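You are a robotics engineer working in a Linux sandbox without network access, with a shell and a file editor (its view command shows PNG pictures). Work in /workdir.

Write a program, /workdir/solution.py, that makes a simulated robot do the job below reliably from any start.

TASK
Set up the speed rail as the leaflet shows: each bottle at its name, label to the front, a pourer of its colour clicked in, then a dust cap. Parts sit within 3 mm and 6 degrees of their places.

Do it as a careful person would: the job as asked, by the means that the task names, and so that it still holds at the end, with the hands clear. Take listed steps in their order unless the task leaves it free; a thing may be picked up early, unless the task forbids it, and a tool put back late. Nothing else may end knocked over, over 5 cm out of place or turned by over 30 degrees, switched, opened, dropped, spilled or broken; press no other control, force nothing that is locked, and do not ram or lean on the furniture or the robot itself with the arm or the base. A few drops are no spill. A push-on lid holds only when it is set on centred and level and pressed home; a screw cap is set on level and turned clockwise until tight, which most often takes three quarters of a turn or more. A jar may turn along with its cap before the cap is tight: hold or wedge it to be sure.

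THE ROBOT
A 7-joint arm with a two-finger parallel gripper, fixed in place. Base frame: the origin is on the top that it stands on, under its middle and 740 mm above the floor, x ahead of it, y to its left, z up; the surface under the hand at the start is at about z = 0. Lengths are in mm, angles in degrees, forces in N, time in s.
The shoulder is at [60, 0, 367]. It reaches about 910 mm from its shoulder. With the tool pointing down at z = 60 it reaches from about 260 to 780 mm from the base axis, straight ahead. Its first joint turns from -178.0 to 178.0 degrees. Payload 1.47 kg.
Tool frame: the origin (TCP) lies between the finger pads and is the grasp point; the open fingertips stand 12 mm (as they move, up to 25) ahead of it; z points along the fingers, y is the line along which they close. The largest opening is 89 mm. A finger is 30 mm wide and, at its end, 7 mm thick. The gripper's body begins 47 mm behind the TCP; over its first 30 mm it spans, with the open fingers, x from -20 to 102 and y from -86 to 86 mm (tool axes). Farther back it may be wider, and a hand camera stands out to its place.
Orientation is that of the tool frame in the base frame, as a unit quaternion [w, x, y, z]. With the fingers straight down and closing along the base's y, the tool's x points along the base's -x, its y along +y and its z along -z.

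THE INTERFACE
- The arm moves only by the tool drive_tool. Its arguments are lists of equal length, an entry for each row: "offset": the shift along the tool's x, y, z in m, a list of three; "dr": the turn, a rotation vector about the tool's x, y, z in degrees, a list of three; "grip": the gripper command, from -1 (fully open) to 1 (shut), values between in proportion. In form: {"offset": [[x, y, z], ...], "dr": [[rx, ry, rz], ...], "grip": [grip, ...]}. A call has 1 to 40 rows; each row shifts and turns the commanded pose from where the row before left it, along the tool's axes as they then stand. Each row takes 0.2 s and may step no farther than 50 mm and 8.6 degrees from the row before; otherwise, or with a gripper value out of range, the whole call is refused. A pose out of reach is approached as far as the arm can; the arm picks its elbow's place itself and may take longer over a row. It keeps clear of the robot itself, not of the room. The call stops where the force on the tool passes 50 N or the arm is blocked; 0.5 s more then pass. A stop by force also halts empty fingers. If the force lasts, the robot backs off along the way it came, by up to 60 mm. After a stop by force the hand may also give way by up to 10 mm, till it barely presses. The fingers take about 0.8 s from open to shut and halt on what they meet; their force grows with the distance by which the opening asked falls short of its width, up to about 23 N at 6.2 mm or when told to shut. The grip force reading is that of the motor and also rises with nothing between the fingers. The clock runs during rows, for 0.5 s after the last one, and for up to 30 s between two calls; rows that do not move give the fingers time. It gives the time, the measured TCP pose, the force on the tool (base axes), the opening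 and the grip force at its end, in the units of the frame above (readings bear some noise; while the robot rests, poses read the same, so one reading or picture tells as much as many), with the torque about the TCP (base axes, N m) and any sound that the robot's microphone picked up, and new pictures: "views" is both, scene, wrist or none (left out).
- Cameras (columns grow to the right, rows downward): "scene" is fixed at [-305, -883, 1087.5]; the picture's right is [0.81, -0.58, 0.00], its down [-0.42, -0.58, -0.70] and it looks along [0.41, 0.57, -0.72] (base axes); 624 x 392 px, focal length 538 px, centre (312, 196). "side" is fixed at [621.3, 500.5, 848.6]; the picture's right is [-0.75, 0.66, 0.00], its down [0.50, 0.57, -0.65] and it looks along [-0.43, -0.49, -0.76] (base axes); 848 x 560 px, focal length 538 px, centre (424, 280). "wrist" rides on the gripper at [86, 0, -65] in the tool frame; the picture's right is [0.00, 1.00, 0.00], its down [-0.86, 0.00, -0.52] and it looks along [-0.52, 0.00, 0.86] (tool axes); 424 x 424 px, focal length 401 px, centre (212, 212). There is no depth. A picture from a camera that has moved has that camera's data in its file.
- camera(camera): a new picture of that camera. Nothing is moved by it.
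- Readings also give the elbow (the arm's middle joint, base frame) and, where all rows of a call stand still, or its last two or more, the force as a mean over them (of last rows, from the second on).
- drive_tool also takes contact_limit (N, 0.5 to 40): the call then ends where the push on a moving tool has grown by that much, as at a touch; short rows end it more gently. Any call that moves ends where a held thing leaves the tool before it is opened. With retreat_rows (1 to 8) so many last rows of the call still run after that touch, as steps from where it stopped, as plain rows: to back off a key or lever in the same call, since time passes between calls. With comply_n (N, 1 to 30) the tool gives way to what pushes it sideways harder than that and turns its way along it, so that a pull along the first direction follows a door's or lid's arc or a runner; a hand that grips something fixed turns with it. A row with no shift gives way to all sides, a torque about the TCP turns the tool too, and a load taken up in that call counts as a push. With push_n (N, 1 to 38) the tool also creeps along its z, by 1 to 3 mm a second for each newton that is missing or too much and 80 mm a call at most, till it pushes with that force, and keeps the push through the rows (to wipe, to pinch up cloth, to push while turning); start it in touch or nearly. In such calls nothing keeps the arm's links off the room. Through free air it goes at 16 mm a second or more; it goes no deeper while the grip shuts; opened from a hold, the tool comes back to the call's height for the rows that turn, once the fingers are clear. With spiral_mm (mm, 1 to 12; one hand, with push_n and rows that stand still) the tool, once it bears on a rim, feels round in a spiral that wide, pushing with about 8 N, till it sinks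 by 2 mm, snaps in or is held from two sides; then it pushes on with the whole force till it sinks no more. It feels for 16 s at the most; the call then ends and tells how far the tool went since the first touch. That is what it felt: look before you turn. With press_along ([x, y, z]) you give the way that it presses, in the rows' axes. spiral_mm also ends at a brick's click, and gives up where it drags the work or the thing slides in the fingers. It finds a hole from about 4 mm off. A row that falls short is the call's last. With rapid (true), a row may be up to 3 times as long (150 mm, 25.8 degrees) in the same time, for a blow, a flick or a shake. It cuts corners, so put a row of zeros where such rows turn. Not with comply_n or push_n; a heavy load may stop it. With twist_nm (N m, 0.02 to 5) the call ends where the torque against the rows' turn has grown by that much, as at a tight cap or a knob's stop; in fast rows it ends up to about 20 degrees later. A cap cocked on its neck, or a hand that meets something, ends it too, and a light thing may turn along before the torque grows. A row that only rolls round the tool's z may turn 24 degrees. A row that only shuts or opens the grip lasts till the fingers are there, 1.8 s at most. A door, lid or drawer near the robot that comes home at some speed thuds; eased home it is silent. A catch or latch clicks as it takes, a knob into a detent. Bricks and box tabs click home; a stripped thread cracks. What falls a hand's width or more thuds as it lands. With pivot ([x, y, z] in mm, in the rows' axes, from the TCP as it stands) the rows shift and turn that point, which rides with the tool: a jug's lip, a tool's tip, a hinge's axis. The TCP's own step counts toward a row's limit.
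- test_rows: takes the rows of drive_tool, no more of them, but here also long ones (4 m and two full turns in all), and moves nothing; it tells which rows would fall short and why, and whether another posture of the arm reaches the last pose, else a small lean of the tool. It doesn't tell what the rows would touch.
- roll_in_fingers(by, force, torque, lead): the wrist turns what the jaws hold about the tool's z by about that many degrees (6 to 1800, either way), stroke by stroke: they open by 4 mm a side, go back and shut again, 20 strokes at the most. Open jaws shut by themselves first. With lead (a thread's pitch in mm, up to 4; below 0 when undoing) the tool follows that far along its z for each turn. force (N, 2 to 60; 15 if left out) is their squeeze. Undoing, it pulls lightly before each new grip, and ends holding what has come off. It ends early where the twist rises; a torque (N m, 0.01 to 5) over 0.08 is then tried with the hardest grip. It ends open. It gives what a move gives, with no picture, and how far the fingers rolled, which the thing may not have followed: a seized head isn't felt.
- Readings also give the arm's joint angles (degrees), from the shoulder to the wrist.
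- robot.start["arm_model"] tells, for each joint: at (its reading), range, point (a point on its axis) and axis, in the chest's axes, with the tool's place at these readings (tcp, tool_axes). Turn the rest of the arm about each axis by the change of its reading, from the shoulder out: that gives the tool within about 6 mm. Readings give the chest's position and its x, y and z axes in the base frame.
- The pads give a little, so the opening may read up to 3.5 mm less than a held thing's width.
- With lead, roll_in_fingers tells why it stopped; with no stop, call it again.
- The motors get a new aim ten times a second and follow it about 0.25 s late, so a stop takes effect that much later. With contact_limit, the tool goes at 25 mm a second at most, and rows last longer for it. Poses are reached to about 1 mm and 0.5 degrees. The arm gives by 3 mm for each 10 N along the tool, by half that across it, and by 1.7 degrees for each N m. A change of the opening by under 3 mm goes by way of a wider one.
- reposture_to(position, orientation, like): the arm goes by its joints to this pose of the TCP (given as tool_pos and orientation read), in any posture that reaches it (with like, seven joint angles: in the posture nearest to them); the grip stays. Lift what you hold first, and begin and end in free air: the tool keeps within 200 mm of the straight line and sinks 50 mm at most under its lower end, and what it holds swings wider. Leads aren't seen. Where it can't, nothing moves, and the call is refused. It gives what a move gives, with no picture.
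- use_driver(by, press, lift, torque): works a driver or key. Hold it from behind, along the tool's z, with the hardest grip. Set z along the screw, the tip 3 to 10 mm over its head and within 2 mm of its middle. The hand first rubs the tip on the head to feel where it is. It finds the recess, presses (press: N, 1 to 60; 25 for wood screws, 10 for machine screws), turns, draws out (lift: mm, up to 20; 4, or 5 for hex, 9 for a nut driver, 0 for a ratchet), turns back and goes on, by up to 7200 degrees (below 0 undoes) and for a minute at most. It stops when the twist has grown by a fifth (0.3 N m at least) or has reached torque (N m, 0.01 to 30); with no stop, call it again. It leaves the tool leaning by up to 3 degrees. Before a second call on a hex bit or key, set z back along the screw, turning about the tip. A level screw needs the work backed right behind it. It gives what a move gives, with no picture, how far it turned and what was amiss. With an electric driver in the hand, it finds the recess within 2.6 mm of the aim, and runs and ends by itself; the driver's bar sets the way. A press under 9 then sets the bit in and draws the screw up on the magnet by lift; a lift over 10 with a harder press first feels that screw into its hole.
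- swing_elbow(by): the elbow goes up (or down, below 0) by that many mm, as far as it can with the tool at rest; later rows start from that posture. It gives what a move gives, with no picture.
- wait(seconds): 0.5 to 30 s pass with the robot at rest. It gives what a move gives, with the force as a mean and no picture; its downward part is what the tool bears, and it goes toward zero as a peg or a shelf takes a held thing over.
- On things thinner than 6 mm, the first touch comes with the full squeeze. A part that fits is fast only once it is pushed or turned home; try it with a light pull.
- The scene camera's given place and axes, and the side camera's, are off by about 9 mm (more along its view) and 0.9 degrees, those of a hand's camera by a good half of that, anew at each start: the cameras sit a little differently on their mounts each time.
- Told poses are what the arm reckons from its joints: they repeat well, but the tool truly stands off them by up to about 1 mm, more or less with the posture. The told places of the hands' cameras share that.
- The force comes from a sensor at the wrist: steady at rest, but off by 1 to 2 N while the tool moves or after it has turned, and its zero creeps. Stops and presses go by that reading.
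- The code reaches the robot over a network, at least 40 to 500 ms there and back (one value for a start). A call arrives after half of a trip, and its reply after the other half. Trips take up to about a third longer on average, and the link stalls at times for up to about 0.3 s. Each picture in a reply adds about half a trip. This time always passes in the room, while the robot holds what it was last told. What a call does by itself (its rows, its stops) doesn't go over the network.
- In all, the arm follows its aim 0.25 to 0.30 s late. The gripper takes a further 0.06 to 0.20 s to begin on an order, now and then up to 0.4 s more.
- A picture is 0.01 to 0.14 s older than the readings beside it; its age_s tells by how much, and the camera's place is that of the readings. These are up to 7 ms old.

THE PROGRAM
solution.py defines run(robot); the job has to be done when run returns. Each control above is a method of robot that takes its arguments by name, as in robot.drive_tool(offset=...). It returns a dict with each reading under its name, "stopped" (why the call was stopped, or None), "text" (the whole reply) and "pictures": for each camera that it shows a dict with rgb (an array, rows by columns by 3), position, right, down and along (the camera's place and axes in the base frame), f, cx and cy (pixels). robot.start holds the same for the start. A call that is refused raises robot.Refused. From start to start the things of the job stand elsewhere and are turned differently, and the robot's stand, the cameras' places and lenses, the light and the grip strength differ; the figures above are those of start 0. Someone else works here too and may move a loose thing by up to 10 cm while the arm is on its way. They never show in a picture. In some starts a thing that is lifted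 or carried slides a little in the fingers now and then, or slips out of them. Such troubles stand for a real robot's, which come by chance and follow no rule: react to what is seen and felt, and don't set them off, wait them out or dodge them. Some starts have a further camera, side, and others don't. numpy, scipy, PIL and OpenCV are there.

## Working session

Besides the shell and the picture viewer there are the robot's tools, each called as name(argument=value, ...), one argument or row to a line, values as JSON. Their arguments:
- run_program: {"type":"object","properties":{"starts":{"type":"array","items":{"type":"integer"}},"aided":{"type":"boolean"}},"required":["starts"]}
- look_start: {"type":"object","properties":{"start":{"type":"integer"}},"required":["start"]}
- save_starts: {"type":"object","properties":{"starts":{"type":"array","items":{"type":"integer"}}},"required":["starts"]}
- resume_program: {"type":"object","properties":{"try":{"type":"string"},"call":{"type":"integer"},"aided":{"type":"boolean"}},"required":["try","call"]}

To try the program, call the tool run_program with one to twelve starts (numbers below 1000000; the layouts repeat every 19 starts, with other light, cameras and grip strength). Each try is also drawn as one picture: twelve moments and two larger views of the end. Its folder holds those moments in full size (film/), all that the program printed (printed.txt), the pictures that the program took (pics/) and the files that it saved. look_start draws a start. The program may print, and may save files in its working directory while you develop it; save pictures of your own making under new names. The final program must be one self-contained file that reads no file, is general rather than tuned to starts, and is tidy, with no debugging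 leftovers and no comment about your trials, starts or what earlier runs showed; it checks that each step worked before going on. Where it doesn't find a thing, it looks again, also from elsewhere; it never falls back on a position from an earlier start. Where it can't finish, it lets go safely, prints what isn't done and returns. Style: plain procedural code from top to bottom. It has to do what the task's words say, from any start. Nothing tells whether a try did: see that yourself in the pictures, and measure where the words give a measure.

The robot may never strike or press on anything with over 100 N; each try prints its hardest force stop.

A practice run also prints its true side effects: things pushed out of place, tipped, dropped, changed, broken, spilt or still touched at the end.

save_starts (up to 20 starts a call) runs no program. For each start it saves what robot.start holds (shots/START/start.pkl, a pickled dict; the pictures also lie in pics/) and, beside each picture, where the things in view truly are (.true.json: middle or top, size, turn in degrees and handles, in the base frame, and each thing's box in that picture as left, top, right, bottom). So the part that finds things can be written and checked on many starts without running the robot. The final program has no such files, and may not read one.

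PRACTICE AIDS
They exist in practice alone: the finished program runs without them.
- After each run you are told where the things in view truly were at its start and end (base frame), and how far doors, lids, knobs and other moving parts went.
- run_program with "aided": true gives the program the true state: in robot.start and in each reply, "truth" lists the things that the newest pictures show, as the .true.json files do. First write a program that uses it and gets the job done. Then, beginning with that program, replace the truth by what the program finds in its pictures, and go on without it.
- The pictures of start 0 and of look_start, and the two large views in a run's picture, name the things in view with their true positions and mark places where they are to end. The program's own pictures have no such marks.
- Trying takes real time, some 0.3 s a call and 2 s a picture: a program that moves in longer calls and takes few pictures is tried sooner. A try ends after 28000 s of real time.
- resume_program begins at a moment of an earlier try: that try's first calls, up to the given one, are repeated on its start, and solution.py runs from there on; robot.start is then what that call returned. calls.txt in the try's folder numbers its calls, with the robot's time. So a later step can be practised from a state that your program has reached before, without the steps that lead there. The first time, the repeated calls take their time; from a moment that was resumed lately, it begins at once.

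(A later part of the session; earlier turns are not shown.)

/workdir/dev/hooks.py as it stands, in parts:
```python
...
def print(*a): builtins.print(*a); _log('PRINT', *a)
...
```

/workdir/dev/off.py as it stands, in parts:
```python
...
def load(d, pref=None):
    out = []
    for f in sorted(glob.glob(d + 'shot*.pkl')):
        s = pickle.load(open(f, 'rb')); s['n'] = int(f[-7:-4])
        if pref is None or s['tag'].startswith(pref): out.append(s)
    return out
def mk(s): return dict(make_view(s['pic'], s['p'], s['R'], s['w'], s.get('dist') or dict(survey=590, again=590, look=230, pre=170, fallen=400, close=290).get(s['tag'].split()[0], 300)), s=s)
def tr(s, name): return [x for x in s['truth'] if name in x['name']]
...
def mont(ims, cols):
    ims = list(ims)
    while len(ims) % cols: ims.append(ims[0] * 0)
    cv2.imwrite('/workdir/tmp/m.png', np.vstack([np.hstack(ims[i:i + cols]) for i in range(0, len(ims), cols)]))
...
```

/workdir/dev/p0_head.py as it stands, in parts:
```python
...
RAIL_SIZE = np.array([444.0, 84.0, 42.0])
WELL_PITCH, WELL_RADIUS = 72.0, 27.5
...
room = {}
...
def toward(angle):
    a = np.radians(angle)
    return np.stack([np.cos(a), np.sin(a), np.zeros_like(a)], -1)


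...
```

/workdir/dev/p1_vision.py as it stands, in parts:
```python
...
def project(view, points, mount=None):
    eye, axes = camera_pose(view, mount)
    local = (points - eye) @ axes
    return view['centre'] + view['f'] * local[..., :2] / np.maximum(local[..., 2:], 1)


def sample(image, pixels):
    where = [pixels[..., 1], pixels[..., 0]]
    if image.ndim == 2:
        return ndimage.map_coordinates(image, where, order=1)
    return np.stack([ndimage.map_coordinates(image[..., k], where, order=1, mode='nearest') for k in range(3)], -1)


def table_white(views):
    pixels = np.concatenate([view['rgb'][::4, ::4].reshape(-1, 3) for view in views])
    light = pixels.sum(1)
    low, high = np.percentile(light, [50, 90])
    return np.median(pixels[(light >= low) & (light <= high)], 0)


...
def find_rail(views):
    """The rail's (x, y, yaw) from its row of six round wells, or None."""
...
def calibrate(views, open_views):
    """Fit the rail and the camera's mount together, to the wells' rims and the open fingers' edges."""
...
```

```bash
cd /workdir; cat dev/p3_steps.py
```

```text
# ---------------------------------------------------------------- taking stock

def survey(robot, pattern):
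    """Views of the whole table; each pattern looks from other places."""
    radius, height, lean, shift = ((370, 520, -28, 0), (480, 450, -8, 12), (440, 480, -42, -12))[pattern]
    set_opening(robot, OPEN)
    views = []
    for angle in np.arange(-98, 99, 28) * (1 if azimuth(hand['pose'][0]) < 0 else -1) + shift:
        travel(robot, polar(angle, radius, height), attitude(angle, lean))
        views.append(take_view(robot, height + 70))
    return views


def measure_room(robot):
    """Find the rail, the leaflet and the camera's true mount; tells whether the rail was found."""
    views = []
    for pattern in range(3):
        views += survey(robot, pattern)
        room.update(white=table_white(views[:8]), mount=np.zeros(6))
        room.update(rail=find_rail(views), leaflet=find_leaflet(views))
        if room['rail'] is None:
            continue
        mouths, back = wells(room['rail']), room['rail'][2] + 90
        stations = [(mouths[1], 330, 70, 0), (mouths[1], 300, 0, 15), (mouths.mean(0), 360, 0, -10),
                    (mouths[4], 300, 0, 15), (mouths[4], 330, -70, 0)]
        calibrate(views, views)
        list_parts(views)
        close = [look_at(robot, target, distance, [back + aside], lean)
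                 for target, distance, aside, lean in stations[::1 if hand['pose'][0][1] > 0 else -1]]
        if calibrate(close + views, close + views):
            room['leaflet'] = find_leaflet(views) or room['leaflet']
            return True
    return False


def list_parts(views):
    """Make anew the list of the parts that are not yet in place."""
    wanted = [(kind, colour) for kind in ('bottle', 'pourer') for well, colour in enumerate(COLOURS)
              if (kind, well) not in room['seated']]
    room['loose'] = [part for kind, colour in wanted for part in find(kind, colour, views)[:1]]
    room['loose'] += find('cap', 'black', views)[:sum(('cap', well) not in room['seated'] for well in range(6))]
    room.update(views=views, stale=False)


def forget(part):
    room['loose'] = [other for other in room['loose'] if other is not part]


def locate(robot, kind, well):
    """The loose part that this well needs, freshly measured from two sides, and the views of it."""
    colour, pattern = 'black' if kind == 'cap' else COLOURS[well], 0
    while True:
        known = [part for part in room['loose'] if (part['kind'], part['colour']) == (kind, colour)]
        if room['stale'] or not known:
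            if pattern == 3:
                return None, []
            list_parts(survey(robot, pattern))
            pattern += 1
            continue
        guess = min(known, key=lambda part: span(middle(part) - wells(room['rail'])[well]) + 1000 * (tilt(part) > 30))
        set_opening(robot, max(hand['width'], 45) if tilt(guess) < 30 and kind != 'bottle' else OPEN)
        distance, aside = (310, 55) if kind == 'bottle' else (260, 35)
        aside *= -1 if hand['joints'][6] > 0 else 1
        views = [look_at(robot, middle(guess), distance, [azimuth(middle(guess)) + side]) for side in (aside, -aside)]
        found = find(kind, colour, views, middle(guess), 40)
        forget(guess)
        if not found:
            room['stale'] = True
            continue
        part = min(found, key=lambda part: span(middle(part) - middle(guess)))
        room['loose'].append(part)
        if kind == 'cap' and tilt(part) > 30:
            point_cap_closed_end_first(robot, part, views)
        return part, views


def point_cap_closed_end_first(robot, cap, views):
    """Make a lying cap's axis run from its dark bore to its closed end."""
    for lean in (None, 15, 5):
        if lean is not None:
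            views.append(look_at(robot, middle(cap), 240, bearing(cap['axis']) + np.array([0, 180]), lean))
        for way in (1, -1):
            darkness = bore_darkness(cap, way, views)
            if darkness is not None:
                if (darkness < 0.55) == (way > 0):
                    cap.update(foot=2 * middle(cap) - cap['foot'], axis=-cap['axis'])
                return
    raise RuntimeError("the lying cap's ends can't be seen")


def read_label(robot, bottle, views, likely=None):
    """The way the label faces; looks from further sides until one of its edges is in plain view."""
    for lean in (10, 0, 15, None):
        facing, exact = label_bearing(bottle, views) if views else (likely, False)
        if exact or lean is None:
            return facing, exact
        edges = facing + np.array([-1, 1]) * (LABEL_HALF_ANGLE + 22)
        views = views + [look_at(robot, bottle['foot'] + 85 * UP, 270, edges, lean)]
        bottle.update(refine(bottle, views, freedoms([1, 1, 0.05], [0, 0, 0]), 4))


def free_spots(near):
    """Bare places on the table with room around them, the handiest first."""
    spots = polar(*np.mgrid[-100:101:4, 320:521:25].reshape(2, -1), 0.0)
    patches = spots[:, None] + np.concatenate([r * toward(np.arange(0, 360, 30.0)) for r in (20, 45, 70)])
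    bare, seen = 0, 0.01
    for view in room['views']:
        pixels = project(view, patches)
        rgb, free = sample(view['rgb'], pixels) / room['white'], sample(view['free'], pixels)
        bare, seen = bare + free * (rgb.min(2) > 0.68) * (np.ptp(rgb, axis=2) < 0.045), seen + free
    worth = (np.minimum(room_distance(spots + 25 * UP), 130) - 0.12 * span(spots - near)
             - 500 * (bare / seen < 0.4).mean(1))
    return spots[np.argsort(-worth)[:25]]


# ---------------------------------------------------------------- choosing a grasp

def grasp_poses(part, headings, lean, hold=None):
    """Tool poses that put the pads round the part, and the part's width between them."""
    shape, rotations = SHAPES[part['kind']], attitude(headings, lean)
    if tilt(part) < 30:
        height, width = shape['standing']
        return np.tile(part['foot'] + height * part['axis'], (len(headings), 1)), rotations, width
    height, width, depth = shape['lying']
    height, width = hold or (height, width)
    spot = part['foot'] + height * part['axis']
    lowest = finger_reach(width) * np.cos(np.radians(lean)) + 15 * abs(np.sin(np.radians(lean)))
    pad = [np.clip(lean / 2, -12, 12), 0, finger_reach(width) - 4]
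    return at_height(spot - rotations @ pad, max(spot[2] - depth, 2.5) + lowest), rotations, width


def upright_poses(load, foot, headings):
    """Tool poses that hold the load upright with its foot there."""
    rotations = attitude(headings, lean_for(load['axis']))
    return foot - rotations @ load['foot'], rotations


def seat_of(kind, well):
    below = room['seated'].get(('pourer', well)) or room['seated'].get(('bottle', well))
    return at_height(below['foot'] if below and kind != 'bottle' else wells(room['rail'])[well], SHAPES[kind]['seat'])


def parts_in(well):
    return [part for (_, place), part in room['seated'].items() if place == well]


def plan_transfer(part, well, facing=None):
    """The best grasp that lets the part go straight to its seat: (pose, width, heading there), or None."""
    back, standing = room['rail'][2] + 90, tilt(part) < 30
    ring = np.arange(-180, 180, 6.0)
    headings = ring + (facing or 0) if standing else np.array([bearing(-part['axis'])])
    best, plan = np.inf, None
    for lean, effort in ((18, 0), (10, 0.4), (27, 0.6), (0, 1)) if standing else ((-45, 0), (-36, 0), (-27, 0), (-15, 0)):
        places, rotations, width = grasp_poses(part, headings, lean)
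        load = into_tool(part, places[0], rotations[0])
        if lean_for(load['axis']) > 66:
            continue
        costs = effort + pose_costs(places, rotations, width + GAPE, [part])[:, None] + np.abs(ring) / 90
        costs += pose_costs(*upright_poses(load, seat_of(part['kind'], well), back + ring), width + GAPE,
                            [part] + parts_in(well))
        costs += np.abs(wrap(headings - azimuth(places)))[:, None] / 400
        if facing is not None:
            askew = np.abs(wrap(facing + 180 + ring - headings[:, None]))
            costs += (askew > 1) * (4 + askew / 12)
        pick, put = np.unravel_index(costs.argmin(), costs.shape)
        if costs[pick, put] < best:
            best, plan = costs[pick, put], ((places[pick], rotations[pick]), width, back + ring[put])
    return plan


def plan_rearranging(part):
    """The best grasp of a lying part, to stand a bottle up or else to lay it elsewhere: (pose, width, stands)."""
    shape, options = SHAPES[part['kind']], []
    ways, skews = np.repeat([180, 0], 5), np.tile([0, -12, 12, -24, 24], 2)
    for rank, (height, width, across) in enumerate(shape['holds']):
        for lean in (-45, -38, -25, -12, 0, 12, 22):
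            places, rotations, _ = grasp_poses(part, bearing(part['axis']) + across + ways + skews, lean, (height, width))
            for place, rotation, way, skew in zip(places, rotations, ways, skews):
                stands = part['kind'] == 'bottle' and (rank, way, skew) == (0, 180, 0) and lean < -30
                cost = pose_costs(place[None], rotation[None], width + GAPE + abs(skew) / 2, [part])[0]
                cost += 5 * was_blocked(place, rotation) + (not stands) * (4 + rank + abs(skew) / 10 + abs(lean) / 50)
                options.append((cost, ((place, rotation), width, abs(skew) / 2, stands)))
    cost, plan = min(options, key=lambda option: option[0])
    if np.isinf(cost):
        raise RuntimeError(f"the hand can't get at the lying {part['kind']}")
    return plan


def was_blocked(place, rotation):
    """How often much the same grasp has already come to nothing."""
    return sum(span(place - p) < 25 and abs(rotation[:, 1] @ r[:, 1]) > 0.9 for p, r in room['blocked'])


# ---------------------------------------------------------------- handling

def held():
    return out_of_tool(hand['load'], *hand['pose'])


def pick_up(robot, part, views, pose, width, wider=0.0):
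    """Look once more from just above the part, then close the fingers on it."""
    place, rotation = pose
    set_opening(robot, width + GAPE + wider)
    travel(robot, place + 52 * UP, rotation)
    view = take_view(robot, 200)
    now = refine(part, [view], freedoms([3, 3, 0.05], [0, 0, 0]), 6)
    if now['support'] < 0.5 or span(now['foot'] - part['foot']) > 4.5:
        raise RuntimeError(f"the {part['kind']} is no longer where it was")
    now = settle(part, views + [view], 3)
    place = place + (middle(now) - middle(part)) * [1, 1, tilt(part) < 30]
    room['blocked'].append(pose)
    if not drive(robot, [(place + 40 * UP, rotation), (place, rotation)], contact_limit=6):
        if hand['pose'][0][2] > place[2] + 3:
            raise RuntimeError(f"the hand met something on its way down to the {part['kind']}")
        shift_by(robot, 3 * UP)
    load = into_tool(now, *hand['pose'])
    if abs(load['axis'][1]) < 0.7:
        load.update(foot=load['foot'] * [1, 0, 1], axis=unit(load['axis'] * [1, 0, 1]))
    set_opening(robot, 0)
    if abs(hand['width'] - width) > 4.5:
        raise RuntimeError(f"the fingers did not close on the {part['kind']}")
    room['blocked'].pop()
    hand['load'] = load
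    forget(part)


def let_go(robot):
    """Open the fingers and rise clear; gives the part as it was left."""
    part, hand['load'] = held(), None
    set_opening(robot, hand['width'] + GAPE)
    shift_by(robot, 55 * UP, step=20)
    return part


def set_down(robot, upright):
    """Put the load on a free spot of the table: standing, or lying in a way that suits the next grasp."""
    load, headings = hand['load'], np.arange(0, 360, 10.0)
    rotations = attitude(headings, lean_for(load['axis'] if upright else hand['pose'][1][2]))
    feet, axes = rotations @ load['foot'], rotations @ load['axis']
    heights, radii = np.array(SHAPES[load['kind']]['solid']).T
    lowest = feet[0, 2] + (heights * axes[0, 2] - radii * span(axes[0])).min()
    options = []
    for rank, spot in enumerate(free_spots(hand['pose'][0])):
        places = at_height(spot - rotations @ middle(load), -lowest)
        costs = pose_costs(places, rotations, hand['width'] + GAPE) + rank / 15
        if not upright:
            costs += np.minimum(pose_costs(at_height(places, 30.0), attitude(bearing(-axes), -45), 60), 9)
        options.append((costs.min(), places[costs.argmin()], rotations[costs.argmin()]))
    cost, place, rotation = min(options, key=lambda option: option[0])
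    if np.isinf(cost):
        raise RuntimeError('there is no free spot on the table')
    travel(robot, place + 25 * UP, rotation)
    shift_by(robot, -32 * UP, step=2, contact_limit=4)
    room['loose'].append(let_go(robot))


def hover(robot, well, heading, height):
    """Hold the load upright with its foot that high over its seat, and line the two up by a picture."""
    kind = hand['load']['kind']
    place, rotation = upright_poses(hand['load'], seat_of(kind, well) + height * UP, heading)
    if not is_at(place, rotation, 40):
        travel(robot, place + 25 * UP, rotation)
    drive(robot, [(place, rotation)], step=12)
    view = take_view(robot, 150)
    doubt = 3 if abs(lean_for(hand['load']['axis'])) > 30 else 0.5 if kind == 'cap' else 1
    seen = refine(held(), [view], freedoms([doubt, 0.3, doubt], [0, doubt / 2, 0], hand['pose'][1]), 7)
    if seen['support'] > 0.55:
        hand['load'] = into_tool(seen, *hand['pose'])
    if kind != 'bottle':
        below = room['seated']['bottle' if kind == 'pourer' else 'pourer', well]
        seen = refine(below, [view], freedoms([1.5, 1.5, 0.05], [0, 0, 0]), 4)
        if seen['support'] > 0.55:
            below['foot'] = seen['foot']
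    goal = upright_poses(hand['load'], seat_of(kind, well) + (height - 4) * UP, heading)
    drive(robot, [(goal[0] + hand['aim'][0] - hand['pose'][0], goal[1])])
    shift_by(robot, (goal[0] - hand['pose'][0]) * 0.7 - 2 * UP)


def above_seat():
    return held()['foot'][2] - SHAPES[hand['load']['kind']]['seat']


def lower_to(robot, height, force):
    """Lower the load's foot to that height over its seat, feeling for the opening if it lands on a rim."""
    if not shift_by(robot, (height - above_seat()) * UP, step=3, contact_limit=force) and above_seat() > max(height + 3, 10):
        note(robot.drive_tool(offset=[[0, 0, 0]] * 3, dr=[[0, 0, 0]] * 3, grip=[1] * 3, push_n=8, spiral_mm=5,
                              press_along=(-hand['pose'][1][2]).tolist()))
        hand['aim'] = hand['pose']
        if above_seat() > height + 3:
            shift_by(robot, (height - above_seat()) * UP, step=3, contact_limit=force)
    return above_seat() < max(height, 0) + 6


def insert(robot, well, heading):
    """Bring the load down to its seat, lining it up anew if it does not go in; a pourer is pressed till it clicks."""
    kind = hand['load']['kind']
    start, end, force = dict(bottle=(50, -5, 6), pourer=(31, 7, 4), cap=(46, -2, 3))[kind]
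    for _ in range(3):
        hover(robot, well, heading, start)
        hand['heard'] = ''
        if lower_to(robot, end, force):
            for press in (12, 20, 30):
                if kind == 'pourer' and 'snap' not in hand['heard']:
                    shift_by(robot, -(above_seat() + press / 4) * UP, step=2, contact_limit=press)
            if kind != 'pourer' or 'snap' in hand['heard'] or above_seat() < 2:
                return
        shift_by(robot, (start - above_seat()) * UP, step=8)
    raise RuntimeError(f'the {kind} does not go in')


# ---------------------------------------------------------------- the steps

def square_label(robot, well):
    """Turn the bottle in its well until its label faces the front."""
    bottle, front = room['seated']['bottle', well], room['rail'][2] - 90
    for _ in range(5):
        facing, exact = read_label(robot, bottle, [], bottle['facing'])
        if bottle['support'] < 0.45:
            raise RuntimeError('the bottle is not in its well')
        if exact and abs(wrap(facing - front)) < 3:
            return True
        plan = plan_transfer(bottle, well, facing)
        if plan is None:
            break
        pose, width, heading = plan
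        pick_up(robot, bottle, [], pose, width)
        first = heading_of(hand['pose'][1])
        swing = wrap(heading - front + 180) - wrap(first - front + 180)
        sweep = first + np.linspace(0, swing, 2 + int(abs(swing) / 6))
        drive(robot, zip(*upright_poses(hand['load'], seat_of('bottle', well) + 4 * UP, sweep)))
        shift_by(robot, -8 * UP, step=2, contact_limit=6)
        let_go(robot)
        bottle.update(facing=facing + swing, foot=seat_of('bottle', well))
    return False


def is_seated(robot, part):
    """Whether a picture, from here or else from either side, shows this pourer or cap in its place."""
    for aside in (None, 35, -35):
        view = take_view(robot, 160) if aside is None else look_at(
            robot, middle(part), 200, [room['rail'][2] + 90 + aside], 20)
        if part['kind'] == 'cap':
            if looks_black(part, view):
                return True
        else:
            seen = refine(part, [view], freedoms([0.1, 0.1, 2], [0, 0, 0]), 5)
            if seen['support'] > 0.55 and abs(seen['foot'][2] - part['foot'][2]) < 2.5:
                return True
    return False


def try_to_fit(robot, part, views, well):
    """Take the part a step toward its place: True once it is there, None if it was only made ready."""
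    kind, standing = part['kind'], tilt(part) < 30
    facing = read_label(robot, part, views)[0] if kind == 'bottle' and standing else None
    plan = plan_transfer(part, well, facing) if standing or kind != 'bottle' else None
    if not standing and (plan is None or was_blocked(*plan[0])):
        pose, width, wider, stands = plan_rearranging(part)
        pick_up(robot, part, views, pose, width, wider)
        shift_by(robot, 60 * UP, step=15)
        set_down(robot, stands)
        return None
    if plan is None:
        raise RuntimeError(f"the hand can't get at the {kind}")
    pose, width, heading = plan
    pick_up(robot, part, views, pose, width)
    shift_by(robot, 50 * UP, step=15)
    insert(robot, well, heading)
    part = dict(let_go(robot), foot=seat_of(kind, well), axis=UP)
    room['seated'][kind, well] = part
    if kind == 'bottle':
        part['facing'] = facing + heading - heading_of(pose[1])
        return square_label(robot, well)
    if not is_seated(robot, part):
        raise RuntimeError(f'the {kind} is not seen in its place')
    return True


def free_hand(robot):
    """After a setback: put down what is held, open the fingers and rise."""
    if hand['load']:
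        try:
            shift_by(robot, 60 * UP, step=15)
            set_down(robot, tilt(held()) < 30)
        except (RuntimeError, robot.Refused):
            if hand['load']:
                drop, hand['load'], room['stale'] = hand['pose'][0][2], None, True
                shift_by(robot, -drop * UP, step=5, contact_limit=5)
    set_opening(robot, min(max(hand['width'] + 8, 30), OPEN))
    shift_by(robot, 55 * UP, step=20)


def fit_part(robot, kind, well):
    """Get this well's bottle, pourer or cap into place, beginning anew after each setback."""
    for _ in range(9):
        try:
            part, views = locate(robot, kind, well)
            if part is None:
                print(f'No {kind} for {SYRUPS[well]} is to be seen.')
                return False
            done = try_to_fit(robot, part, views, well)
            if done is not None:
                return done
        except (RuntimeError, robot.Refused) as setback:
            print(f'{SYRUPS[well]} {kind}: {setback}')
            room['seated'].pop((kind, well), None)
            free_hand(robot)
    return False


def run(robot):
    hand.clear()
    hand.update(grip=-1.0, load=None, heard='')
    room.update(mount=np.zeros(6), rail=None, leaflet=None, loose=[], seated={}, blocked=[], stale=False)
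    note(robot.start)
    shift_by(robot, UP * max(0, 400 - hand['pose'][0][2]))
    if not measure_room(robot):
        print('Nothing is done: the rail was not found.')
        return
    undone = []
    for kind, below in (('bottle', None), ('pourer', 'bottle'), ('cap', 'pourer')):
        for well in np.argsort(span(wells(room['rail']) - SHOULDER)).tolist():
            if (below and (below, well) not in room['seated']) or not fit_part(robot, kind, well):
                undone.append(f'{SYRUPS[well]} {kind}')
    shift_by(robot, UP * max(0, 360 - hand['pose'][0][2]))
    print('Not done: ' + ', '.join(undone) if undone else 'The speed rail is set up.')
```

```bash
cd /workdir; for n in 19 24; do echo == $n; cat runs/012_start$n/log.txt | cut -c1-400; cat runs/012_start$n/printed.txt | tail -20; done; for n in 21 32 35; do echo == $n; grep -n "parts\|PRINT\|brown pourer\|survey" runs/012_start$n/log.txt | cut -c1-900; done; python dev/shots.py 012_start19 4 0.8 1 2 3 4 5 6 7 8
```

```text
== 19
    1 c2 > survey [, 0]
    5 c4   CROSS False [[-95.3, -41.5, -1.8, 131.0, -1.8, 62.4, 1.6], [186.5, -347.7, 520.0], h-70/l-28, [-95.3, -41.5, -1.8, 131.0, -1.8, 62.4, 1.6]]
   21 c18 parts [brown bottle [326.1, 151.1, 2.2] t0 b0 s0.84/0.49, orange bottle [29.9, -261.8, 3.2] t0 b0 s0.76/0.69, red bottle [466.6, 129.5, 1.0] t0 b0 s0.86/0.52, green bottle [238.9, -432.2, 3.8] t0 b0 s0.90/0.64, blue bottle [341.5, -435.4, -0.3] t0 b0 s0.85/0.56, yellow bottle [161.0, 263.3, 30.3] t91 b75 s0.86/0.41, brown pourer [151.2, -551.9, -2.6] t0 b0 s0.75/0.72, orange pourer [442.
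   60 c29 > survey [, 1]
   82 c46 parts [orange bottle [70.2, -266.3, -15.2] t0 b0 s0.83/0.47, red bottle [445.5, 185.3, -1.6] t0 b0 s0.78/0.41, green bottle [302.8, -400.1, -10.9] t0 b0 s0.87/0.37, blue bottle [399.4, -389.0, -6.5] t0 b0 s0.81/0.44, yellow bottle [122.7, 280.0, 27.4] t93 b88 s0.82/0.51, orange pourer [386.8, 371.7, -1.3] t0 b0 s0.73/0.67, red pourer [268.2, 347.2, -4.4] t0 b0 s0.84/0.62, green pourer [3
  128 c59 > survey [, 2]
  132 c62   CROSS False [[-110.0, -36.6, -0.1, 142.8, 0.1, 31.8, -0.1], [121.2, -435.7, 480.0], h-82/l-42, [-110.0, -36.6, -0.1, 142.8, 0.1, 31.8, -0.1]]
  148 c76 parts [orange bottle [70.6, -266.3, -14.9] t0 b0 s0.83/0.48, red bottle [442.7, 191.7, -9.1] t0 b0 s0.80/0.50, green bottle [304.0, -400.3, -5.6] t0 b0 s0.86/0.38, blue bottle [402.1, -386.9, -9.1] t0 b0 s0.89/0.44, yellow bottle [122.3, 280.0, 27.5] t94 b88 s0.82/0.49, brown pourer [231.0, -529.1, -6.1] t0 b0 s0.84/0.69, orange pourer [386.6, 371.3, -1.0] t0 b0 s0.77/0.51, red pourer [2
  196 c89 PRINT Nothing is done: the rail was not found.
Nothing is done: the rail was not found.
== 24
    1 c2 > survey [, 0]
    5 c4   CROSS False [[-95.4, -41.4, -1.8, 130.9, -1.9, 62.6, 1.5], [186.5, -347.7, 520.0], h-70/l-28, [-95.4, -41.4, -1.8, 130.9, -1.9, 62.6, 1.5]]
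   18 c18 parts []
   18 c18   CROSS False [[97.7, -41.6, 0.3, 131.1, 0.1, 62.4, 0.0], [-120.9, -95.5, 259.5], h-110/l-0, [97.7, -41.6, 0.3, 131.1, 0.1, 62.4, 0.0]]
   50 c20   ! [-105.4, -133.7, 272.5] off 43.2 [-51, -115, -47, 159, -58, 127, 28] [0.1, -1.1, -0.3] w 88.7   REACH
   50 c20 > straighten_arm []
   75 c31   CROSS False [[153.9, -40.7, 13.7, 157.9, 8.7, 64.0, -39.5], [-291.6, 200.0, 213.2], h-180/l27, [152.3, -44.1, 12.5, 146.9, 7.7, 78.0, -40.2]]
   81 c34   CROSS False [[37.0, -35.8, 111.2, 115.4, 18.7, 75.9, -43.3], [-9.7, 298.0, 237.1], h50/l12, [45.8, -26.2, 97.9, 102.6, 8.9, 95.3, -41.3]]
   81 c34 > straighten_arm []
   86 c35   ! [-91.5, 391.5, 540.2] off 241.2 [-29, -62, 51, 55, 58, 148, -63] [0.1, -1.0, -0.1] w 88.7   REACH
   86 c35   CROSS False [[-29.8, -62.4, 51.2, 55.5, 58.0, 148.7, -63.0], [127.7, 384.1, 440.0], h80/l15, [-29.8, -62.4, 51.2, 55.5, 58.0, 148.7, -63.0]]
   87 c36   ! [-91.7, 391.4, 540.2] off 236.5 [-29, -62, 51, 55, 58, 148, -63] [0.5, -0.9, -0.2] w 88.7   REACH
   87 c36   CROSS False [[-29.8, -62.4, 51.2, 55.4, 58.0, 148.8, -63.0], [138.1, 443.2, 520.0], h80/l15, [-29.8, -62.4, 51.2, 55.4, 58.0, 148.8, -63.0]]
   88 c37   ! [-91.7, 391.4, 540.2] off 220.2 [-29, -62, 51, 55, 58, 148, -63] [0.3, -1.0, -0.4] w 88.7   REACH
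   88 c37   CROSS False [[-29.8, -62.4, 51.2, 55.4, 58.0, 148.8, -63.0], [117.3, 325.0, 560.0], h80/l15, [-29.8, -62.4, 51.2, 55.4, 58.0, 148.8, -63.0]]
   90 c38   ! [-91.9, 391.7, 539.1] off 326.7 [-29, -62, 51, 55, 57, 148, -63] [0.4, -1.0, -0.2] w 88.7   REACH
   90 c38 > straighten_arm []
   91 c39   ! [-89.2, 392.5, 539.7] off 238.9 [-31, -63, 49, 55, 59, 150, -63] [0.4, -1.0, 0.0] w 88.7   REACH
   91 c39   CROSS False [[-31.3, -63.6, 49.0, 55.3, 59.9, 150.0, -63.9], [127.7, 384.1, 440.0], h80/l15, [-31.3, -63.6, 49.0, 55.3, 59.9, 150.0, -63.9]]
   92 c40   ! [-86.8, 393.9, 540.6] off 231.2 [-32, -64, 47, 54, 61, 151, -64] [0.5, -1.1, -0.3] w 88.7   REACH
   92 c40   CROSS False [[-32.9, -64.2, 47.2, 54.5, 61.8, 151.3, -64.3], [138.1, 443.2, 520.0], h80/l15, [-32.9, -64.2, 47.2, 54.5, 61.8, 151.3, -64.3]]
   93 c41   ! [-85.3, 394.3, 540.4] off 215.0 [-33, -64, 47, 54, 61, 151, -64] [0.4, -0.9, -0.3] w 88.7   REACH
   93 c41   CROSS False [[-33.0, -64.3, 47.3, 54.7, 61.6, 151.2, -64.6], [117.3, 325.0, 560.0], h80/l15, [-33.0, -64.3, 47.3, 54.7, 61.6, 151.2, -64.6]]
   95 c42   ! [-84.9, 394.3, 539.8] off 326.4 [-33, -64, 47, 55, 61, 151, -63] [0.4, -1.0, -0.3] w 88.7   REACH
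Traceback (most recent call last):
  File "solution.py", line 1230, in run
    if not measure_room(robot):
           ~~~~~~~~~~~~^^^^^^^
  File "solution.py", line 841, in measure_room
    close = [look_at(robot, target, distance, [back + aside], lean)
             ~~~~~~~^^^^^^^^^^^^^^^^^^^^^^^^^^^^^^^^^^^^^^^^^^^^^^^
  File "solution.py", line 810, in look_at
    travel(robot, places[best], rotations[best])
    ~~~~~~^^^^^^^^^^^^^^^^^^^^^^^^^^^^^^^^^^^^^^
  File "solution.py", line 792, in travel
    raise RuntimeError('the arm did not get to its goal')
RuntimeError: the arm did not get to its goal
== 21
1:    1 c2 > survey [, 0]
3:   18 c18 parts [brown bottle [288.9, 371.7, 2.5] t0 b0 s0.81/0.73, orange bottle [164.9, -180.6, 0.3] t0 b0 s0.74/0.71, red bottle [431.4, 369.8, 2.2] t0 b0 s0.82/0.77, green bottle [282.5, -180.9, 0.8] t0 b0 s0.89/0.69, blue bottle [425.2, -162.7, 2.4] t0 b0 s0.85/0.65, yellow bottle [186.7, 369.9, 1.8] t0 b0 s0.88/0.75, brown pourer [164.4, -280.0, 4.3] t0 b0 s0.73/0.86, orange pourer [391.8, 537.7, 9.7] t0 b0 s0.83/0.89, red pourer [272.5, 529.4, 4.6] t0 b0 s0.87/0.88, green pourer [280.4, -310.9, 4.1] t0 b0 s0.92/0.91, blue pourer [222.4, -295.3, 3.1] t0 b0 s0.88/0.95, yellow pourer [331.9, 533.0, 9.5] t0 b0 s0.84/0.83, black cap [254.0, -378.4, 12.8] t0 b0 s0.89/0.93, black cap [208.6, -346.7, 13.0] t0 b0 s0.86/0.95, black cap [276.7, 476.4, 13.6] t0 b0 s0.83/0.94, black cap [396.3, 485.9, 14.0] t0 b0 s0.82/0.95, black cap [320.8, 488.9, 14.1] t0 b0 s0.81/0.95, black cap [150.6, 
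133:  476 c296 > survey [, 0]
135:  495 c314 parts [brown pourer [163.4, -281.0, 3.5] t0 b0 s0.76/0.83, black cap [252.6, -379.6, 12.0] t0 b0 s0.89/0.93, black cap [323.3, 489.6, 5.7] t0 b0 s0.84/0.96, black cap [399.5, 486.4, 5.6] t0 b0 s0.83/0.94, black cap [207.5, -347.8, 12.4] t0 b0 s0.83/0.93, black cap [149.5, -332.2, 12.8] t0 b0 s0.80/0.95, black cap [278.8, 475.9, 12.9] t0 b0 s0.85/0.86]
136:  511 c320 > survey [, 1]
137:  529 c338 parts [brown pourer [163.0, -281.5, 2.6] t0 b0 s0.53/0.83, black cap [278.8, 475.6, 11.6] t0 b0 s0.84/0.97, black cap [323.1, 488.0, 11.4] t0 b0 s0.84/0.96, black cap [252.5, -380.1, 12.1] t0 b0 s0.88/0.89, black cap [207.2, -348.4, 12.3] t0 b0 s0.84/0.90, black cap [149.3, -333.0, 12.5] t0 b0 s0.82/0.90, black cap [398.7, 484.2, 12.0] t0 b0 s0.59/0.92]
138:  546 c344 > survey [, 2]
140:  563 c362 parts [black cap [151.2, -331.5, 12.2] t0 b0 s0.86/0.94, black cap [254.5, -379.0, 11.8] t0 b0 s0.89/0.90, black cap [322.1, 488.7, 12.7] t0 b0 s0.82/0.97, black cap [278.1, 476.0, 11.7] t0 b0 s0.82/0.95, black cap [209.2, -347.2, 12.0] t0 b0 s0.84/0.91, black cap [397.8, 486.0, 12.5] t0 b0 s0.80/0.95]
142:  563 c362 PRINT No pourer for cola is to be seen.
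193:  736 c472 PRINT Not done: cola pourer, cola cap
== 32
1:    1 c2 > survey [, 0]
3:   18 c18 parts [brown bottle [287.7, 278.9, 1.6] t0 b0 s0.81/0.57, orange bottle [130.4, -237.5, 0.3] t0 b0 s0.79/0.70, red bottle [396.5, 265.0, 1.8] t0 b0 s0.88/0.65, green bottle [284.7, -280.1, 1.6] t0 b0 s0.87/0.56, blue bottle [385.1, -255.8, 1.7] t0 b0 s0.88/0.70, yellow bottle [119.3, 281.9, 0.5] t0 b0 s0.75/0.65, brown pourer [204.2, -379.3, 3.3] t0 b0 s0.76/0.89, orange pourer [365.8, 418.2, 3.4] t0 b0 s0.87/0.88, red pourer [251.1, 452.5, 3.6] t0 b0 s0.88/0.86, green pourer [311.4, -433.7, 2.8] t0 b0 s0.92/0.93, blue pourer [258.0, -406.2, 3.7] t0 b0 s0.87/0.90, yellow pourer [308.3, 435.0, 3.4] t0 b0 s0.92/0.81, black cap [272.9, 384.2, 12.5] t0 b0 s0.90/0.92, black cap [235.3, 401.6, 12.8] t0 b0 s0.89/0.88, black cap [350.3, 367.5, 13.6] t0 b0 s0.81/0.93, black cap [228.8, -465.9, 12.3] t0 b0 s0.83/0.89, black cap [287.4, -480.9, 13.1] t0 b0 s0.79/0.89, black cap [180.2, 
183:  607 c393 > survey [, 0]
185:  626 c411 parts [brown pourer [207.2, -379.6, 1.4] t0 b0 s0.76/0.67, yellow pourer [305.7, 436.0, 2.4] t0 b0 s0.92/0.81, black cap [232.8, 402.6, 11.4] t0 b0 s0.89/0.95, black cap [270.4, 385.3, 11.4] t0 b0 s0.90/0.94, black cap [347.8, 368.7, 12.5] t0 b0 s0.83/0.89, black cap [183.1, -427.7, 10.1] t0 b0 s0.76/0.68]
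186:  641 c416 > survey [, 1]
187:  659 c433 parts [brown pourer [206.0, -378.3, 3.1] t0 b0 s0.53/0.84, yellow pourer [305.7, 436.3, 2.9] t0 b0 s0.87/0.83, black cap [231.0, -465.0, 11.4] t0 b0 s0.88/0.94, black cap [289.6, -479.6, 10.9] t0 b0 s0.91/0.90, black cap [270.2, 385.0, 12.3] t0 b0 s0.81/0.95, black cap [182.3, -426.1, 11.9] t0 b0 s0.81/0.95, black cap [347.8, 368.5, 11.6] t0 b0 s0.80/0.93, black cap [232.7, 402.5, 12.4] t0 b0 s0.78/0.83]
188:  675 c438 > survey [, 2]
190:  692 c455 parts [brown pourer [206.6, -378.2, 0.9] t0 b0 s0.83/0.81, yellow pourer [305.8, 436.8, 1.8] t0 b0 s0.87/0.90, black cap [347.4, 369.1, 11.7] t0 b0 s0.85/0.92, black cap [270.8, 385.1, 5.5] t0 b0 s0.89/0.86, black cap [231.6, -464.9, 11.0] t0 b0 s0.83/0.91, black cap [182.7, -425.8, 11.3] t0 b0 s0.81/0.93, black cap [290.5, -479.5, 10.3] t0 b0 s0.80/0.93, black cap [233.2, 402.4, 4.5] t0 b0 s0.87/0.77]
192:  706 c460 PRINT No pourer for cola is to be seen.
194:  706 c460 > survey [, 0]
196:  722 c477 parts [brown pourer [207.8, -378.0, -1.2] t0 b0 s0.82/0.61, yellow pourer [305.6, 436.3, 2.4] t0 b0 s0.91/0.82, black cap [232.6, 402.8, 11.5] t0 b0 s0.90/0.94, black cap [270.2, 385.6, 11.3] t0 b0 s0.91/0.92, black cap [348.0, 369.0, 11.9] t0 b0 s0.87/0.92, black cap [184.6, -426.1, -2.6] t0 b0 s0.72/0.69]
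251:  902 c588 > survey [, 0]
253:  922 c606 parts [brown pourer [205.9, -378.3, 2.4] t0 b0 s0.86/0.90, black cap [230.8, -464.7, 11.5] t0 b0 s0.84/0.93, black cap [289.5, -479.3, 11.9] t0 b0 s0.79/0.92]
263:  963 c627 PRINT Not done: cola pourer, cola cap
== 35
1:    1 c2 > survey [, 0]
3:   21 c18 parts [brown bottle [285.5, 186.8, 1.4] t0 b0 s0.84/0.61, orange bottle [71.3, -329.4, 2.4] t0 b0 s0.60/0.71, red bottle [371.7, 152.7, 3.9] t0 b0 s0.87/0.55, green bottle [369.0, -277.3, 2.2] t0 b0 s0.90/0.69, blue bottle [400.7, -379.5, 2.9] t0 b0 s0.75/0.68, yellow bottle [-76.7, 359.0, 25.0] t89 b62 s0.91/0.75, brown pourer [280.4, -463.6, 5.3] t0 b0 s0.74/0.85, orange pourer [314.9, 313.6, 4.6] t0 b0 s0.91/0.93, red pourer [194.7, 314.8, 4.0] t0 b0 s0.88/0.88, green pourer [398.2, -489.0, 5.2] t0 b0 s0.88/0.86, blue pourer [339.2, -476.5, 5.0] t0 b0 s0.82/0.88, yellow pourer [255.0, 313.9, 3.1] t0 b0 s0.92/0.86, black cap [236.0, 267.3, 12.5] t0 b0 s0.83/0.88, black cap [194.0, 261.8, 12.6] t0 b0 s0.78/0.93, black cap [312.4, -514.8, 13.9] t0 b0 s0.77/0.89, black cap [269.3, -515.6, 14.6] t0 b0 s0.78/0.88, black cap [318.2, 271.6, 13.0] t0 b0 s0.74/0.92, black cap [387.1
127:  535 c279 > survey [, 0]
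129:  557 c297 parts [brown pourer [275.4, -466.0, 2.7] t0 b0 s0.74/0.88, green pourer [392.3, -491.7, 6.2] t0 b0 s0.85/0.87, blue pourer [334.0, -479.3, 2.3] t0 b0 s0.82/0.90, yellow pourer [258.6, 312.0, 3.9] t0 b0 s0.91/0.87, black cap [321.5, 268.9, 11.9] t0 b0 s0.88/0.92, black cap [239.4, 265.7, 13.2] t0 b0 s0.81/0.95, black cap [197.2, 260.5, 11.9] t0 b0 s0.80/0.92, black cap [263.7, -517.8, 11.8] t0 b0 s0.77/0.93, black cap [380.9, -544.1, 11.1] t0 b0 s0.72/0.95, black cap [307.2, -518.7, 5.9] t0 b0 s0.74/0.81]
130:  579 c303 > survey [, 1]
131:  601 c321 parts [brown pourer [276.4, -465.5, 1.6] t0 b0 s0.73/0.80, green pourer [393.7, -490.9, 0.2] t0 b0 s0.78/0.72, blue pourer [335.0, -477.9, 8.0] t0 b0 s0.87/0.73, yellow pourer [257.7, 312.2, 3.5] t0 b0 s0.82/0.88, black cap [321.0, 268.9, 11.8] t0 b0 s0.87/0.92, black cap [307.1, -517.0, 11.0] t0 b0 s0.90/0.88, black cap [264.0, -517.5, 10.9] t0 b0 s0.87/0.87, black cap [238.8, 265.8, 12.2] t0 b0 s0.75/0.93, black cap [196.8, 260.7, 11.9] t0 b0 s0.73/0.92]
132:  623 c327 > survey [, 2]
134:  645 c345 parts [brown pourer [275.5, -466.1, 1.4] t0 b0 s0.70/0.87, green pourer [392.9, -492.3, 1.9] t0 b0 s0.90/0.88, blue pourer [334.3, -479.4, 1.3] t0 b0 s0.86/0.91, yellow pourer [258.7, 311.8, 4.3] t0 b0 s0.87/0.85, black cap [321.6, 268.4, 12.9] t0 b0 s0.89/0.88, black cap [306.8, -517.4, 10.9] t0 b0 s0.81/0.95, black cap [381.2, -544.3, 10.3] t0 b0 s0.77/0.94, black cap [239.4, 264.7, 11.7] t0 b0 s0.72/0.96, black cap [263.6, -518.5, 5.5] t0 b0 s0.76/0.80]
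136:  664 c351 PRINT No pourer for cola is to be seen.
138:  664 c351 > survey [, 0]
140:  688 c369 parts [brown pourer [275.7, -466.1, 1.8] t0 b0 s0.69/0.86, green pourer [393.0, -492.3, 2.2] t0 b0 s0.87/0.86, blue pourer [334.2, -479.3, 2.2] t0 b0 s0.82/0.91, yellow pourer [258.8, 312.0, 3.0] t0 b0 s0.90/0.89, black cap [239.5, 265.5, 12.6] t0 b0 s0.88/0.95, black cap [321.6, 268.7, 11.3] t0 b0 s0.90/0.92, black cap [197.2, 260.5, 11.2] t0 b0 s0.80/0.92, black cap [263.9, -517.8, 11.1] t0 b0 s0.79/0.93, black cap [381.1, -543.9, 11.3] t0 b0 s0.76/0.92, black cap [307.4, -518.4, 6.0] t0 b0 s0.76/0.84]
225: 1003 c548 PRINT Not done: cola pourer, cola cap
```

View /workdir/tmp/m.png

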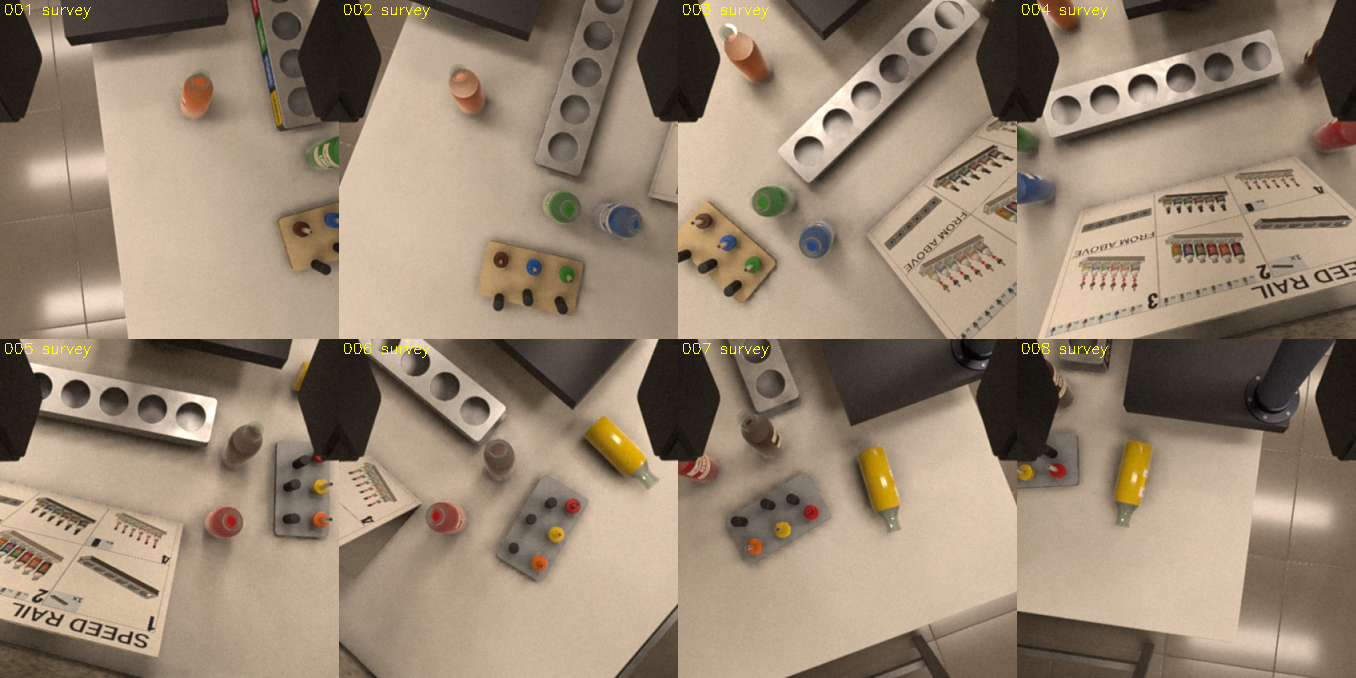

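```bash
cd /workdir/dev; cat t1.py; cat > t11.py <<'E'
from off import *
for d in sorted(glob.glob('/workdir/runs/01[12]*/')):
    sh = load(d)[:13]; views = [mk(s) for s in sh[:8]]; close=[mk(s) for s in sh[8:13]]
    room.update(white=table_white(views), mount=np.zeros(6))
    t = [x for s in sh for x in tr(s,'rail')][0]
    room['rail']=find_rail(views)
    print(d, 'true', t['centre'], t.get('yaw', t.get('turn')), 'found', room['rail'], 'white', room['white'])
    if room['rail'] is None: continue
    ok=calibrate(views, views); print('   ', ok, room['rail'], room['mount'])
    ok=calibrate(close+views, close+views); print('   ', ok, room['rail'], room['mount'])
E
python t11.py; cd ..; python dev/shots.py 012_start24 4 0.8 1 2 3 4 5 6 7 8
```

```text
from off import *
R = {}; ims = []
for d in RUNS + DROPS:
    t0 = time.time(); room.clear(); room['mount'] = np.zeros(6)
    sv = [mk(s) for s in load(d, 'survey')]; rv = [mk(s) for s in load(d, 'rail')]
    room['white'] = table_white(sv)
    room['rail'] = r0 = find_rail(sv); t = tr(rv[0]['s'], 'rail')[0]; T = np.array([*t['centre'][:2], t['yaw']])
    t1 = time.time(); ok = calibrate(rv + sv, rv + sv); t2 = time.time()
    L = room['leaflet'] = find_leaflet(sv)
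    print(d[-9:], 'L', L[0].round(), L[1][:, 2], L[2].round(), np.round([t1 - t0, t2 - t1, time.time() - t2], 1))
    g = np.stack(np.meshgrid(np.arange(-280, 280, 2.), np.arange(200, -180, -2.), [0.]), -1)[:, :, 0]; P = L[0] + g @ L[1].T
    w = [sample(v['free'], project(v, P))[..., None] for v in sv]; im = sum(sample(v['rgb'], project(v, P)) * k for v, k in zip(sv, w)) / (sum(w) + 1e-3) / room['white'] * 200
    im[(np.abs(np.abs(g[..., 0]) - L[2][0]) < 1.1) | (np.abs(np.abs(g[..., 1]) - L[2][1]) < 1.1)] = [255, 0, 0]; ims.append(np.clip(im, 0, 255).astype(np.uint8)[..., ::-1])
    R[d] = dict(room)
pickle.dump(R, open('/workdir/tmp/R.pkl', 'wb'))
mont(ims, 5)Traceback (most recent call last):
  File "/workdir/dev/t11.py", line 3, in <module>
    sh = load(d)[:13]; views = [mk(s) for s in sh[:8]]; close=[mk(s) for s in sh[8:13]]
                                ~~^^^
  File "/workdir/dev/off.py", line 11, in mk
    def mk(s): return dict(make_view(s['pic'], s['p'], s['R'], s['w'], s.get('dist') or dict(survey=590, again=590, look=230, pre=170, fallen=400, close=290).get(s['tag'].split()[0], 300)), s=s)
                           ~~~~~~~~~^^^^^^^^^^^^^^^^^^^^^^^^^^^^^^^^^^^^^^^^^^^^^^^^^^^^^^^^^^^^^^^^^^^^^^^^^^^^^^^^^^^^^^^^^^^^^^^^^^^^^^^^^^^^^^^^^^^^^^^^^^^^^^^^^^^^^^^^^^^^^^^^^^^^^^^^
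  File "<string>", line 184, in make_view
  File "<string>", line 195, in project
  File "<string>", line 190, in camera_pose
KeyError: 'mount'
```

View /workdir/tmp/m.png

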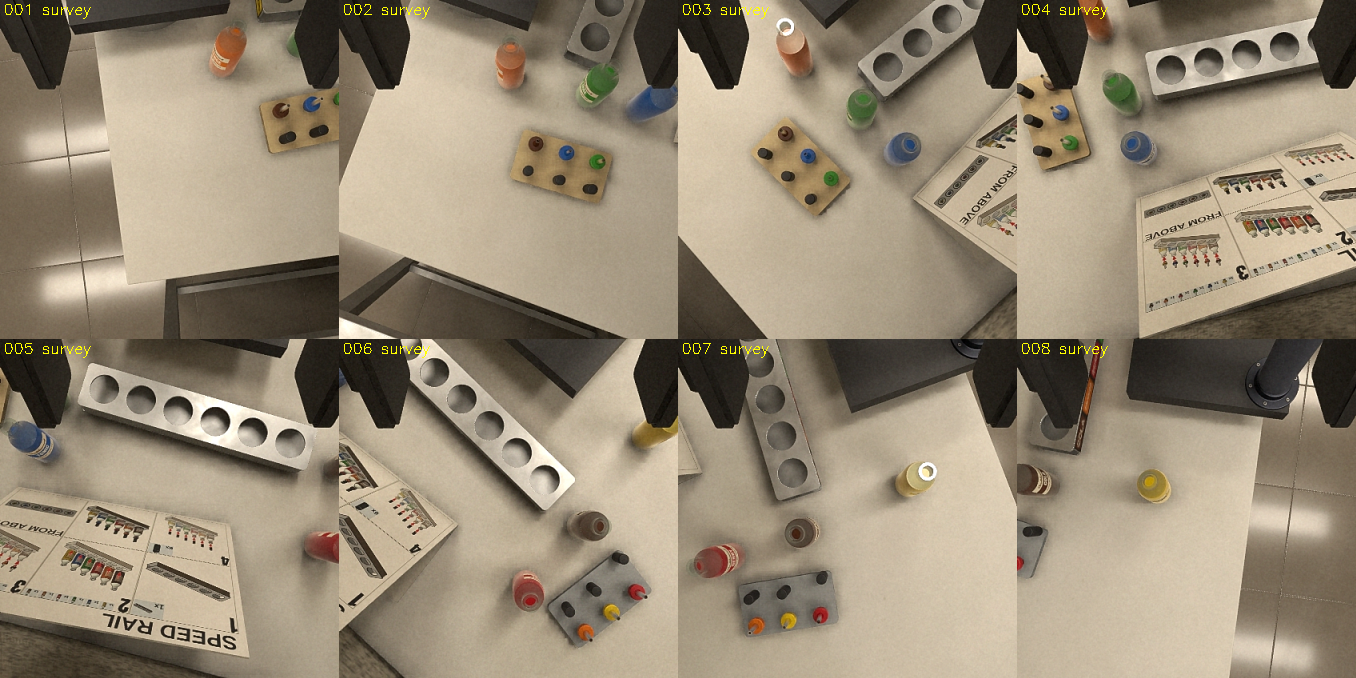

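```bash
cd /workdir/dev; sed -i 's/    sh = load(d)\[:13\];/    room["mount"]=np.zeros(6); sh = load(d)[:13];/' t11.py; python t11.py
```

```text
/workdir/runs/011_start0/ true [253.0, -99.0, 21.0] -88.0 found [ 251.06 -104.    -89.5 ] white [102. 100.  94.]
    True [253.5  -98.7  -87.72] [-2.43  2.52 -5.1   0.21 -0.39 -0.24]
    True [253.62 -99.12 -87.78] [-4.22 -1.98 -4.33 -0.18 -0.21 -0.22]
/workdir/runs/011_start1/ true [215.0, 104.0, 21.0] -92.0 found [212.71 103.9  -92.5 ] white [156. 153. 142.]
    True [216.77 102.59 -92.68] [ 5.93  1.55  0.06  0.48 -0.17 -0.14]
    True [215.55 104.24 -92.08] [ 4.33 -1.89  1.98  0.12 -0.39 -0.68]
/workdir/runs/012_start19/ true [253.0, -99.0, 21.0] -88.0 found [321.29 -92.06 -88.5 ] white [173. 154. 133.]
    False [ 314.02 -137.79  -96.99] [ 57.7  -22.36 -21.79  -2.01   0.75   8.45]
    False [ 312.05 -135.22  -95.46] [ 56.46 -23.21 -22.6   -2.34   0.57   7.54]
/workdir/runs/012_start21/ true [242.0, 99.0, 21.0] -106.0 found [ 244.53   96.43 -107.  ] white [174. 168. 153.]
    True [ 241.1    99.46 -106.39] [-4.1   3.88  0.86  0.23 -0.15  0.04]
    True [ 242.37   98.72 -106.58] [-2.83 -0.2   2.01 -0.11 -0.11  0.3 ]
/workdir/runs/012_start22/ true [252.0, 103.0, 21.0] -102.0 found [249.9  100.92 257.  ] white [163. 158. 143.]
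    True [252.95 100.72 256.96] [1.49 3.94 5.04 0.53 0.07 0.91]
    True [252.18 102.87 257.54] [-2.37 -3.95  9.04 -0.24  0.07  0.33]
/workdir/runs/012_start24/ true [266.0, 95.0, 21.0] -93.0 found [-92.  92.  90.] white [169. 156. 135.]
    False [-119.1    95.68   92.5 ] [  1.31  -4.62 -86.48   2.17  -1.45  -0.04]
    True [-122.88   82.88   98.41] [ 11.64  -9.4  -94.31   2.01  -4.09  -3.96]
/workdir/runs/012_start30/ true [259.0, -125.0, 21.0] -132.0 found [ 258.39 -126.71  227.5 ] white [195. 181. 159.]
    True [ 259.83 -123.97  228.01] [-3.35  5.74  2.68  0.48 -0.16 -0.46]
    True [ 259.46 -124.8   228.  ] [-3.96  3.37  2.42  0.28 -0.02 -0.37]
/workdir/runs/012_start31/ true [252.0, -101.0, 21.0] -91.0 found [246.86 -92.03 -89.  ] white [163. 148. 130.]
    True [ 251.48 -100.86  -90.79] [ 2.79 -3.66  3.33  0.31  0.16 -0.32]
    True [ 252.09 -100.67  -90.75] [ 2.94 -4.04  3.38  0.3   0.11 -0.36]
/workdir/runs/012_start32/ true [258.0, -5.0, 21.0] -86.0 found [256.47  -4.26 -86.  ] white [132. 138. 127.]
    True [257.98  -5.44 -86.49] [3.57 7.25 4.99 0.7  0.08 0.5 ]
    True [258.17  -4.57 -86.17] [1.12 2.69 6.53 0.26 0.12 0.18]
/workdir/runs/012_start35/ true [262.0, -102.0, 21.0] -90.0 found [263.17 -94.04 -88.5 ] white [164. 160. 148.]
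    True [ 262.77 -100.04  -89.75] [4.81 7.47 2.69 0.89 0.21 0.11]
    True [ 262.03 -102.47  -90.43] [ 7.65 -0.73  5.12  0.11  0.34  0.73]
```

```bash
cd /workdir/dev; cat > t12.py <<'E'
from off import *
ims=[]
for n in (19,24,31):
    d='/workdir/runs/012_start%d/'%n
    room["mount"]=np.zeros(6); sh = load(d)[:8]; views = [mk(s) for s in sh[:8]]
    room.update(white=table_white(views))
    cell = 2.0
    xs, ys = np.arange(-100, 700, cell), np.arange(-600, 600, cell)
    plane = np.stack(np.meshgrid(xs, ys, RAIL_SIZE[2:], indexing='ij'), -1)[:, :, 0]
    total, count = 0, 0.5; G=0
    for view in views:
        pixels = project(view, plane)
        grey = sample(np.log(view['rgb'].mean(2) / room['white'].mean() + 0.1), pixels)
        free = ndimage.minimum_filter(sample(view['free'], pixels), 7)
        slope = np.stack([ndimage.gaussian_filter(grey, 1.2, order=o) * free for o in ((1, 0), (0, 1))], -1)
        for ray in toward(np.arange(0, 360, 15.0))[:, :2]:
            shift = np.round(-ray * WELL_RADIUS / cell).astype(int)
            total = total + np.roll(np.clip(slope @ ray / 0.04, -0.3, 1), shift, (0, 1)) / 24
        count = count + free; G=G+np.exp(grey)*free
    r=total/count; print(r.max())
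    ims+= [np.clip(r*400,0,255).astype(np.uint8), np.clip(G/count*200,0,255).astype(np.uint8)]
mont(ims,2)
E
python t12.py
```

```text
1.5914059189407537
1.3137508923167596
1.1838720593347227
```

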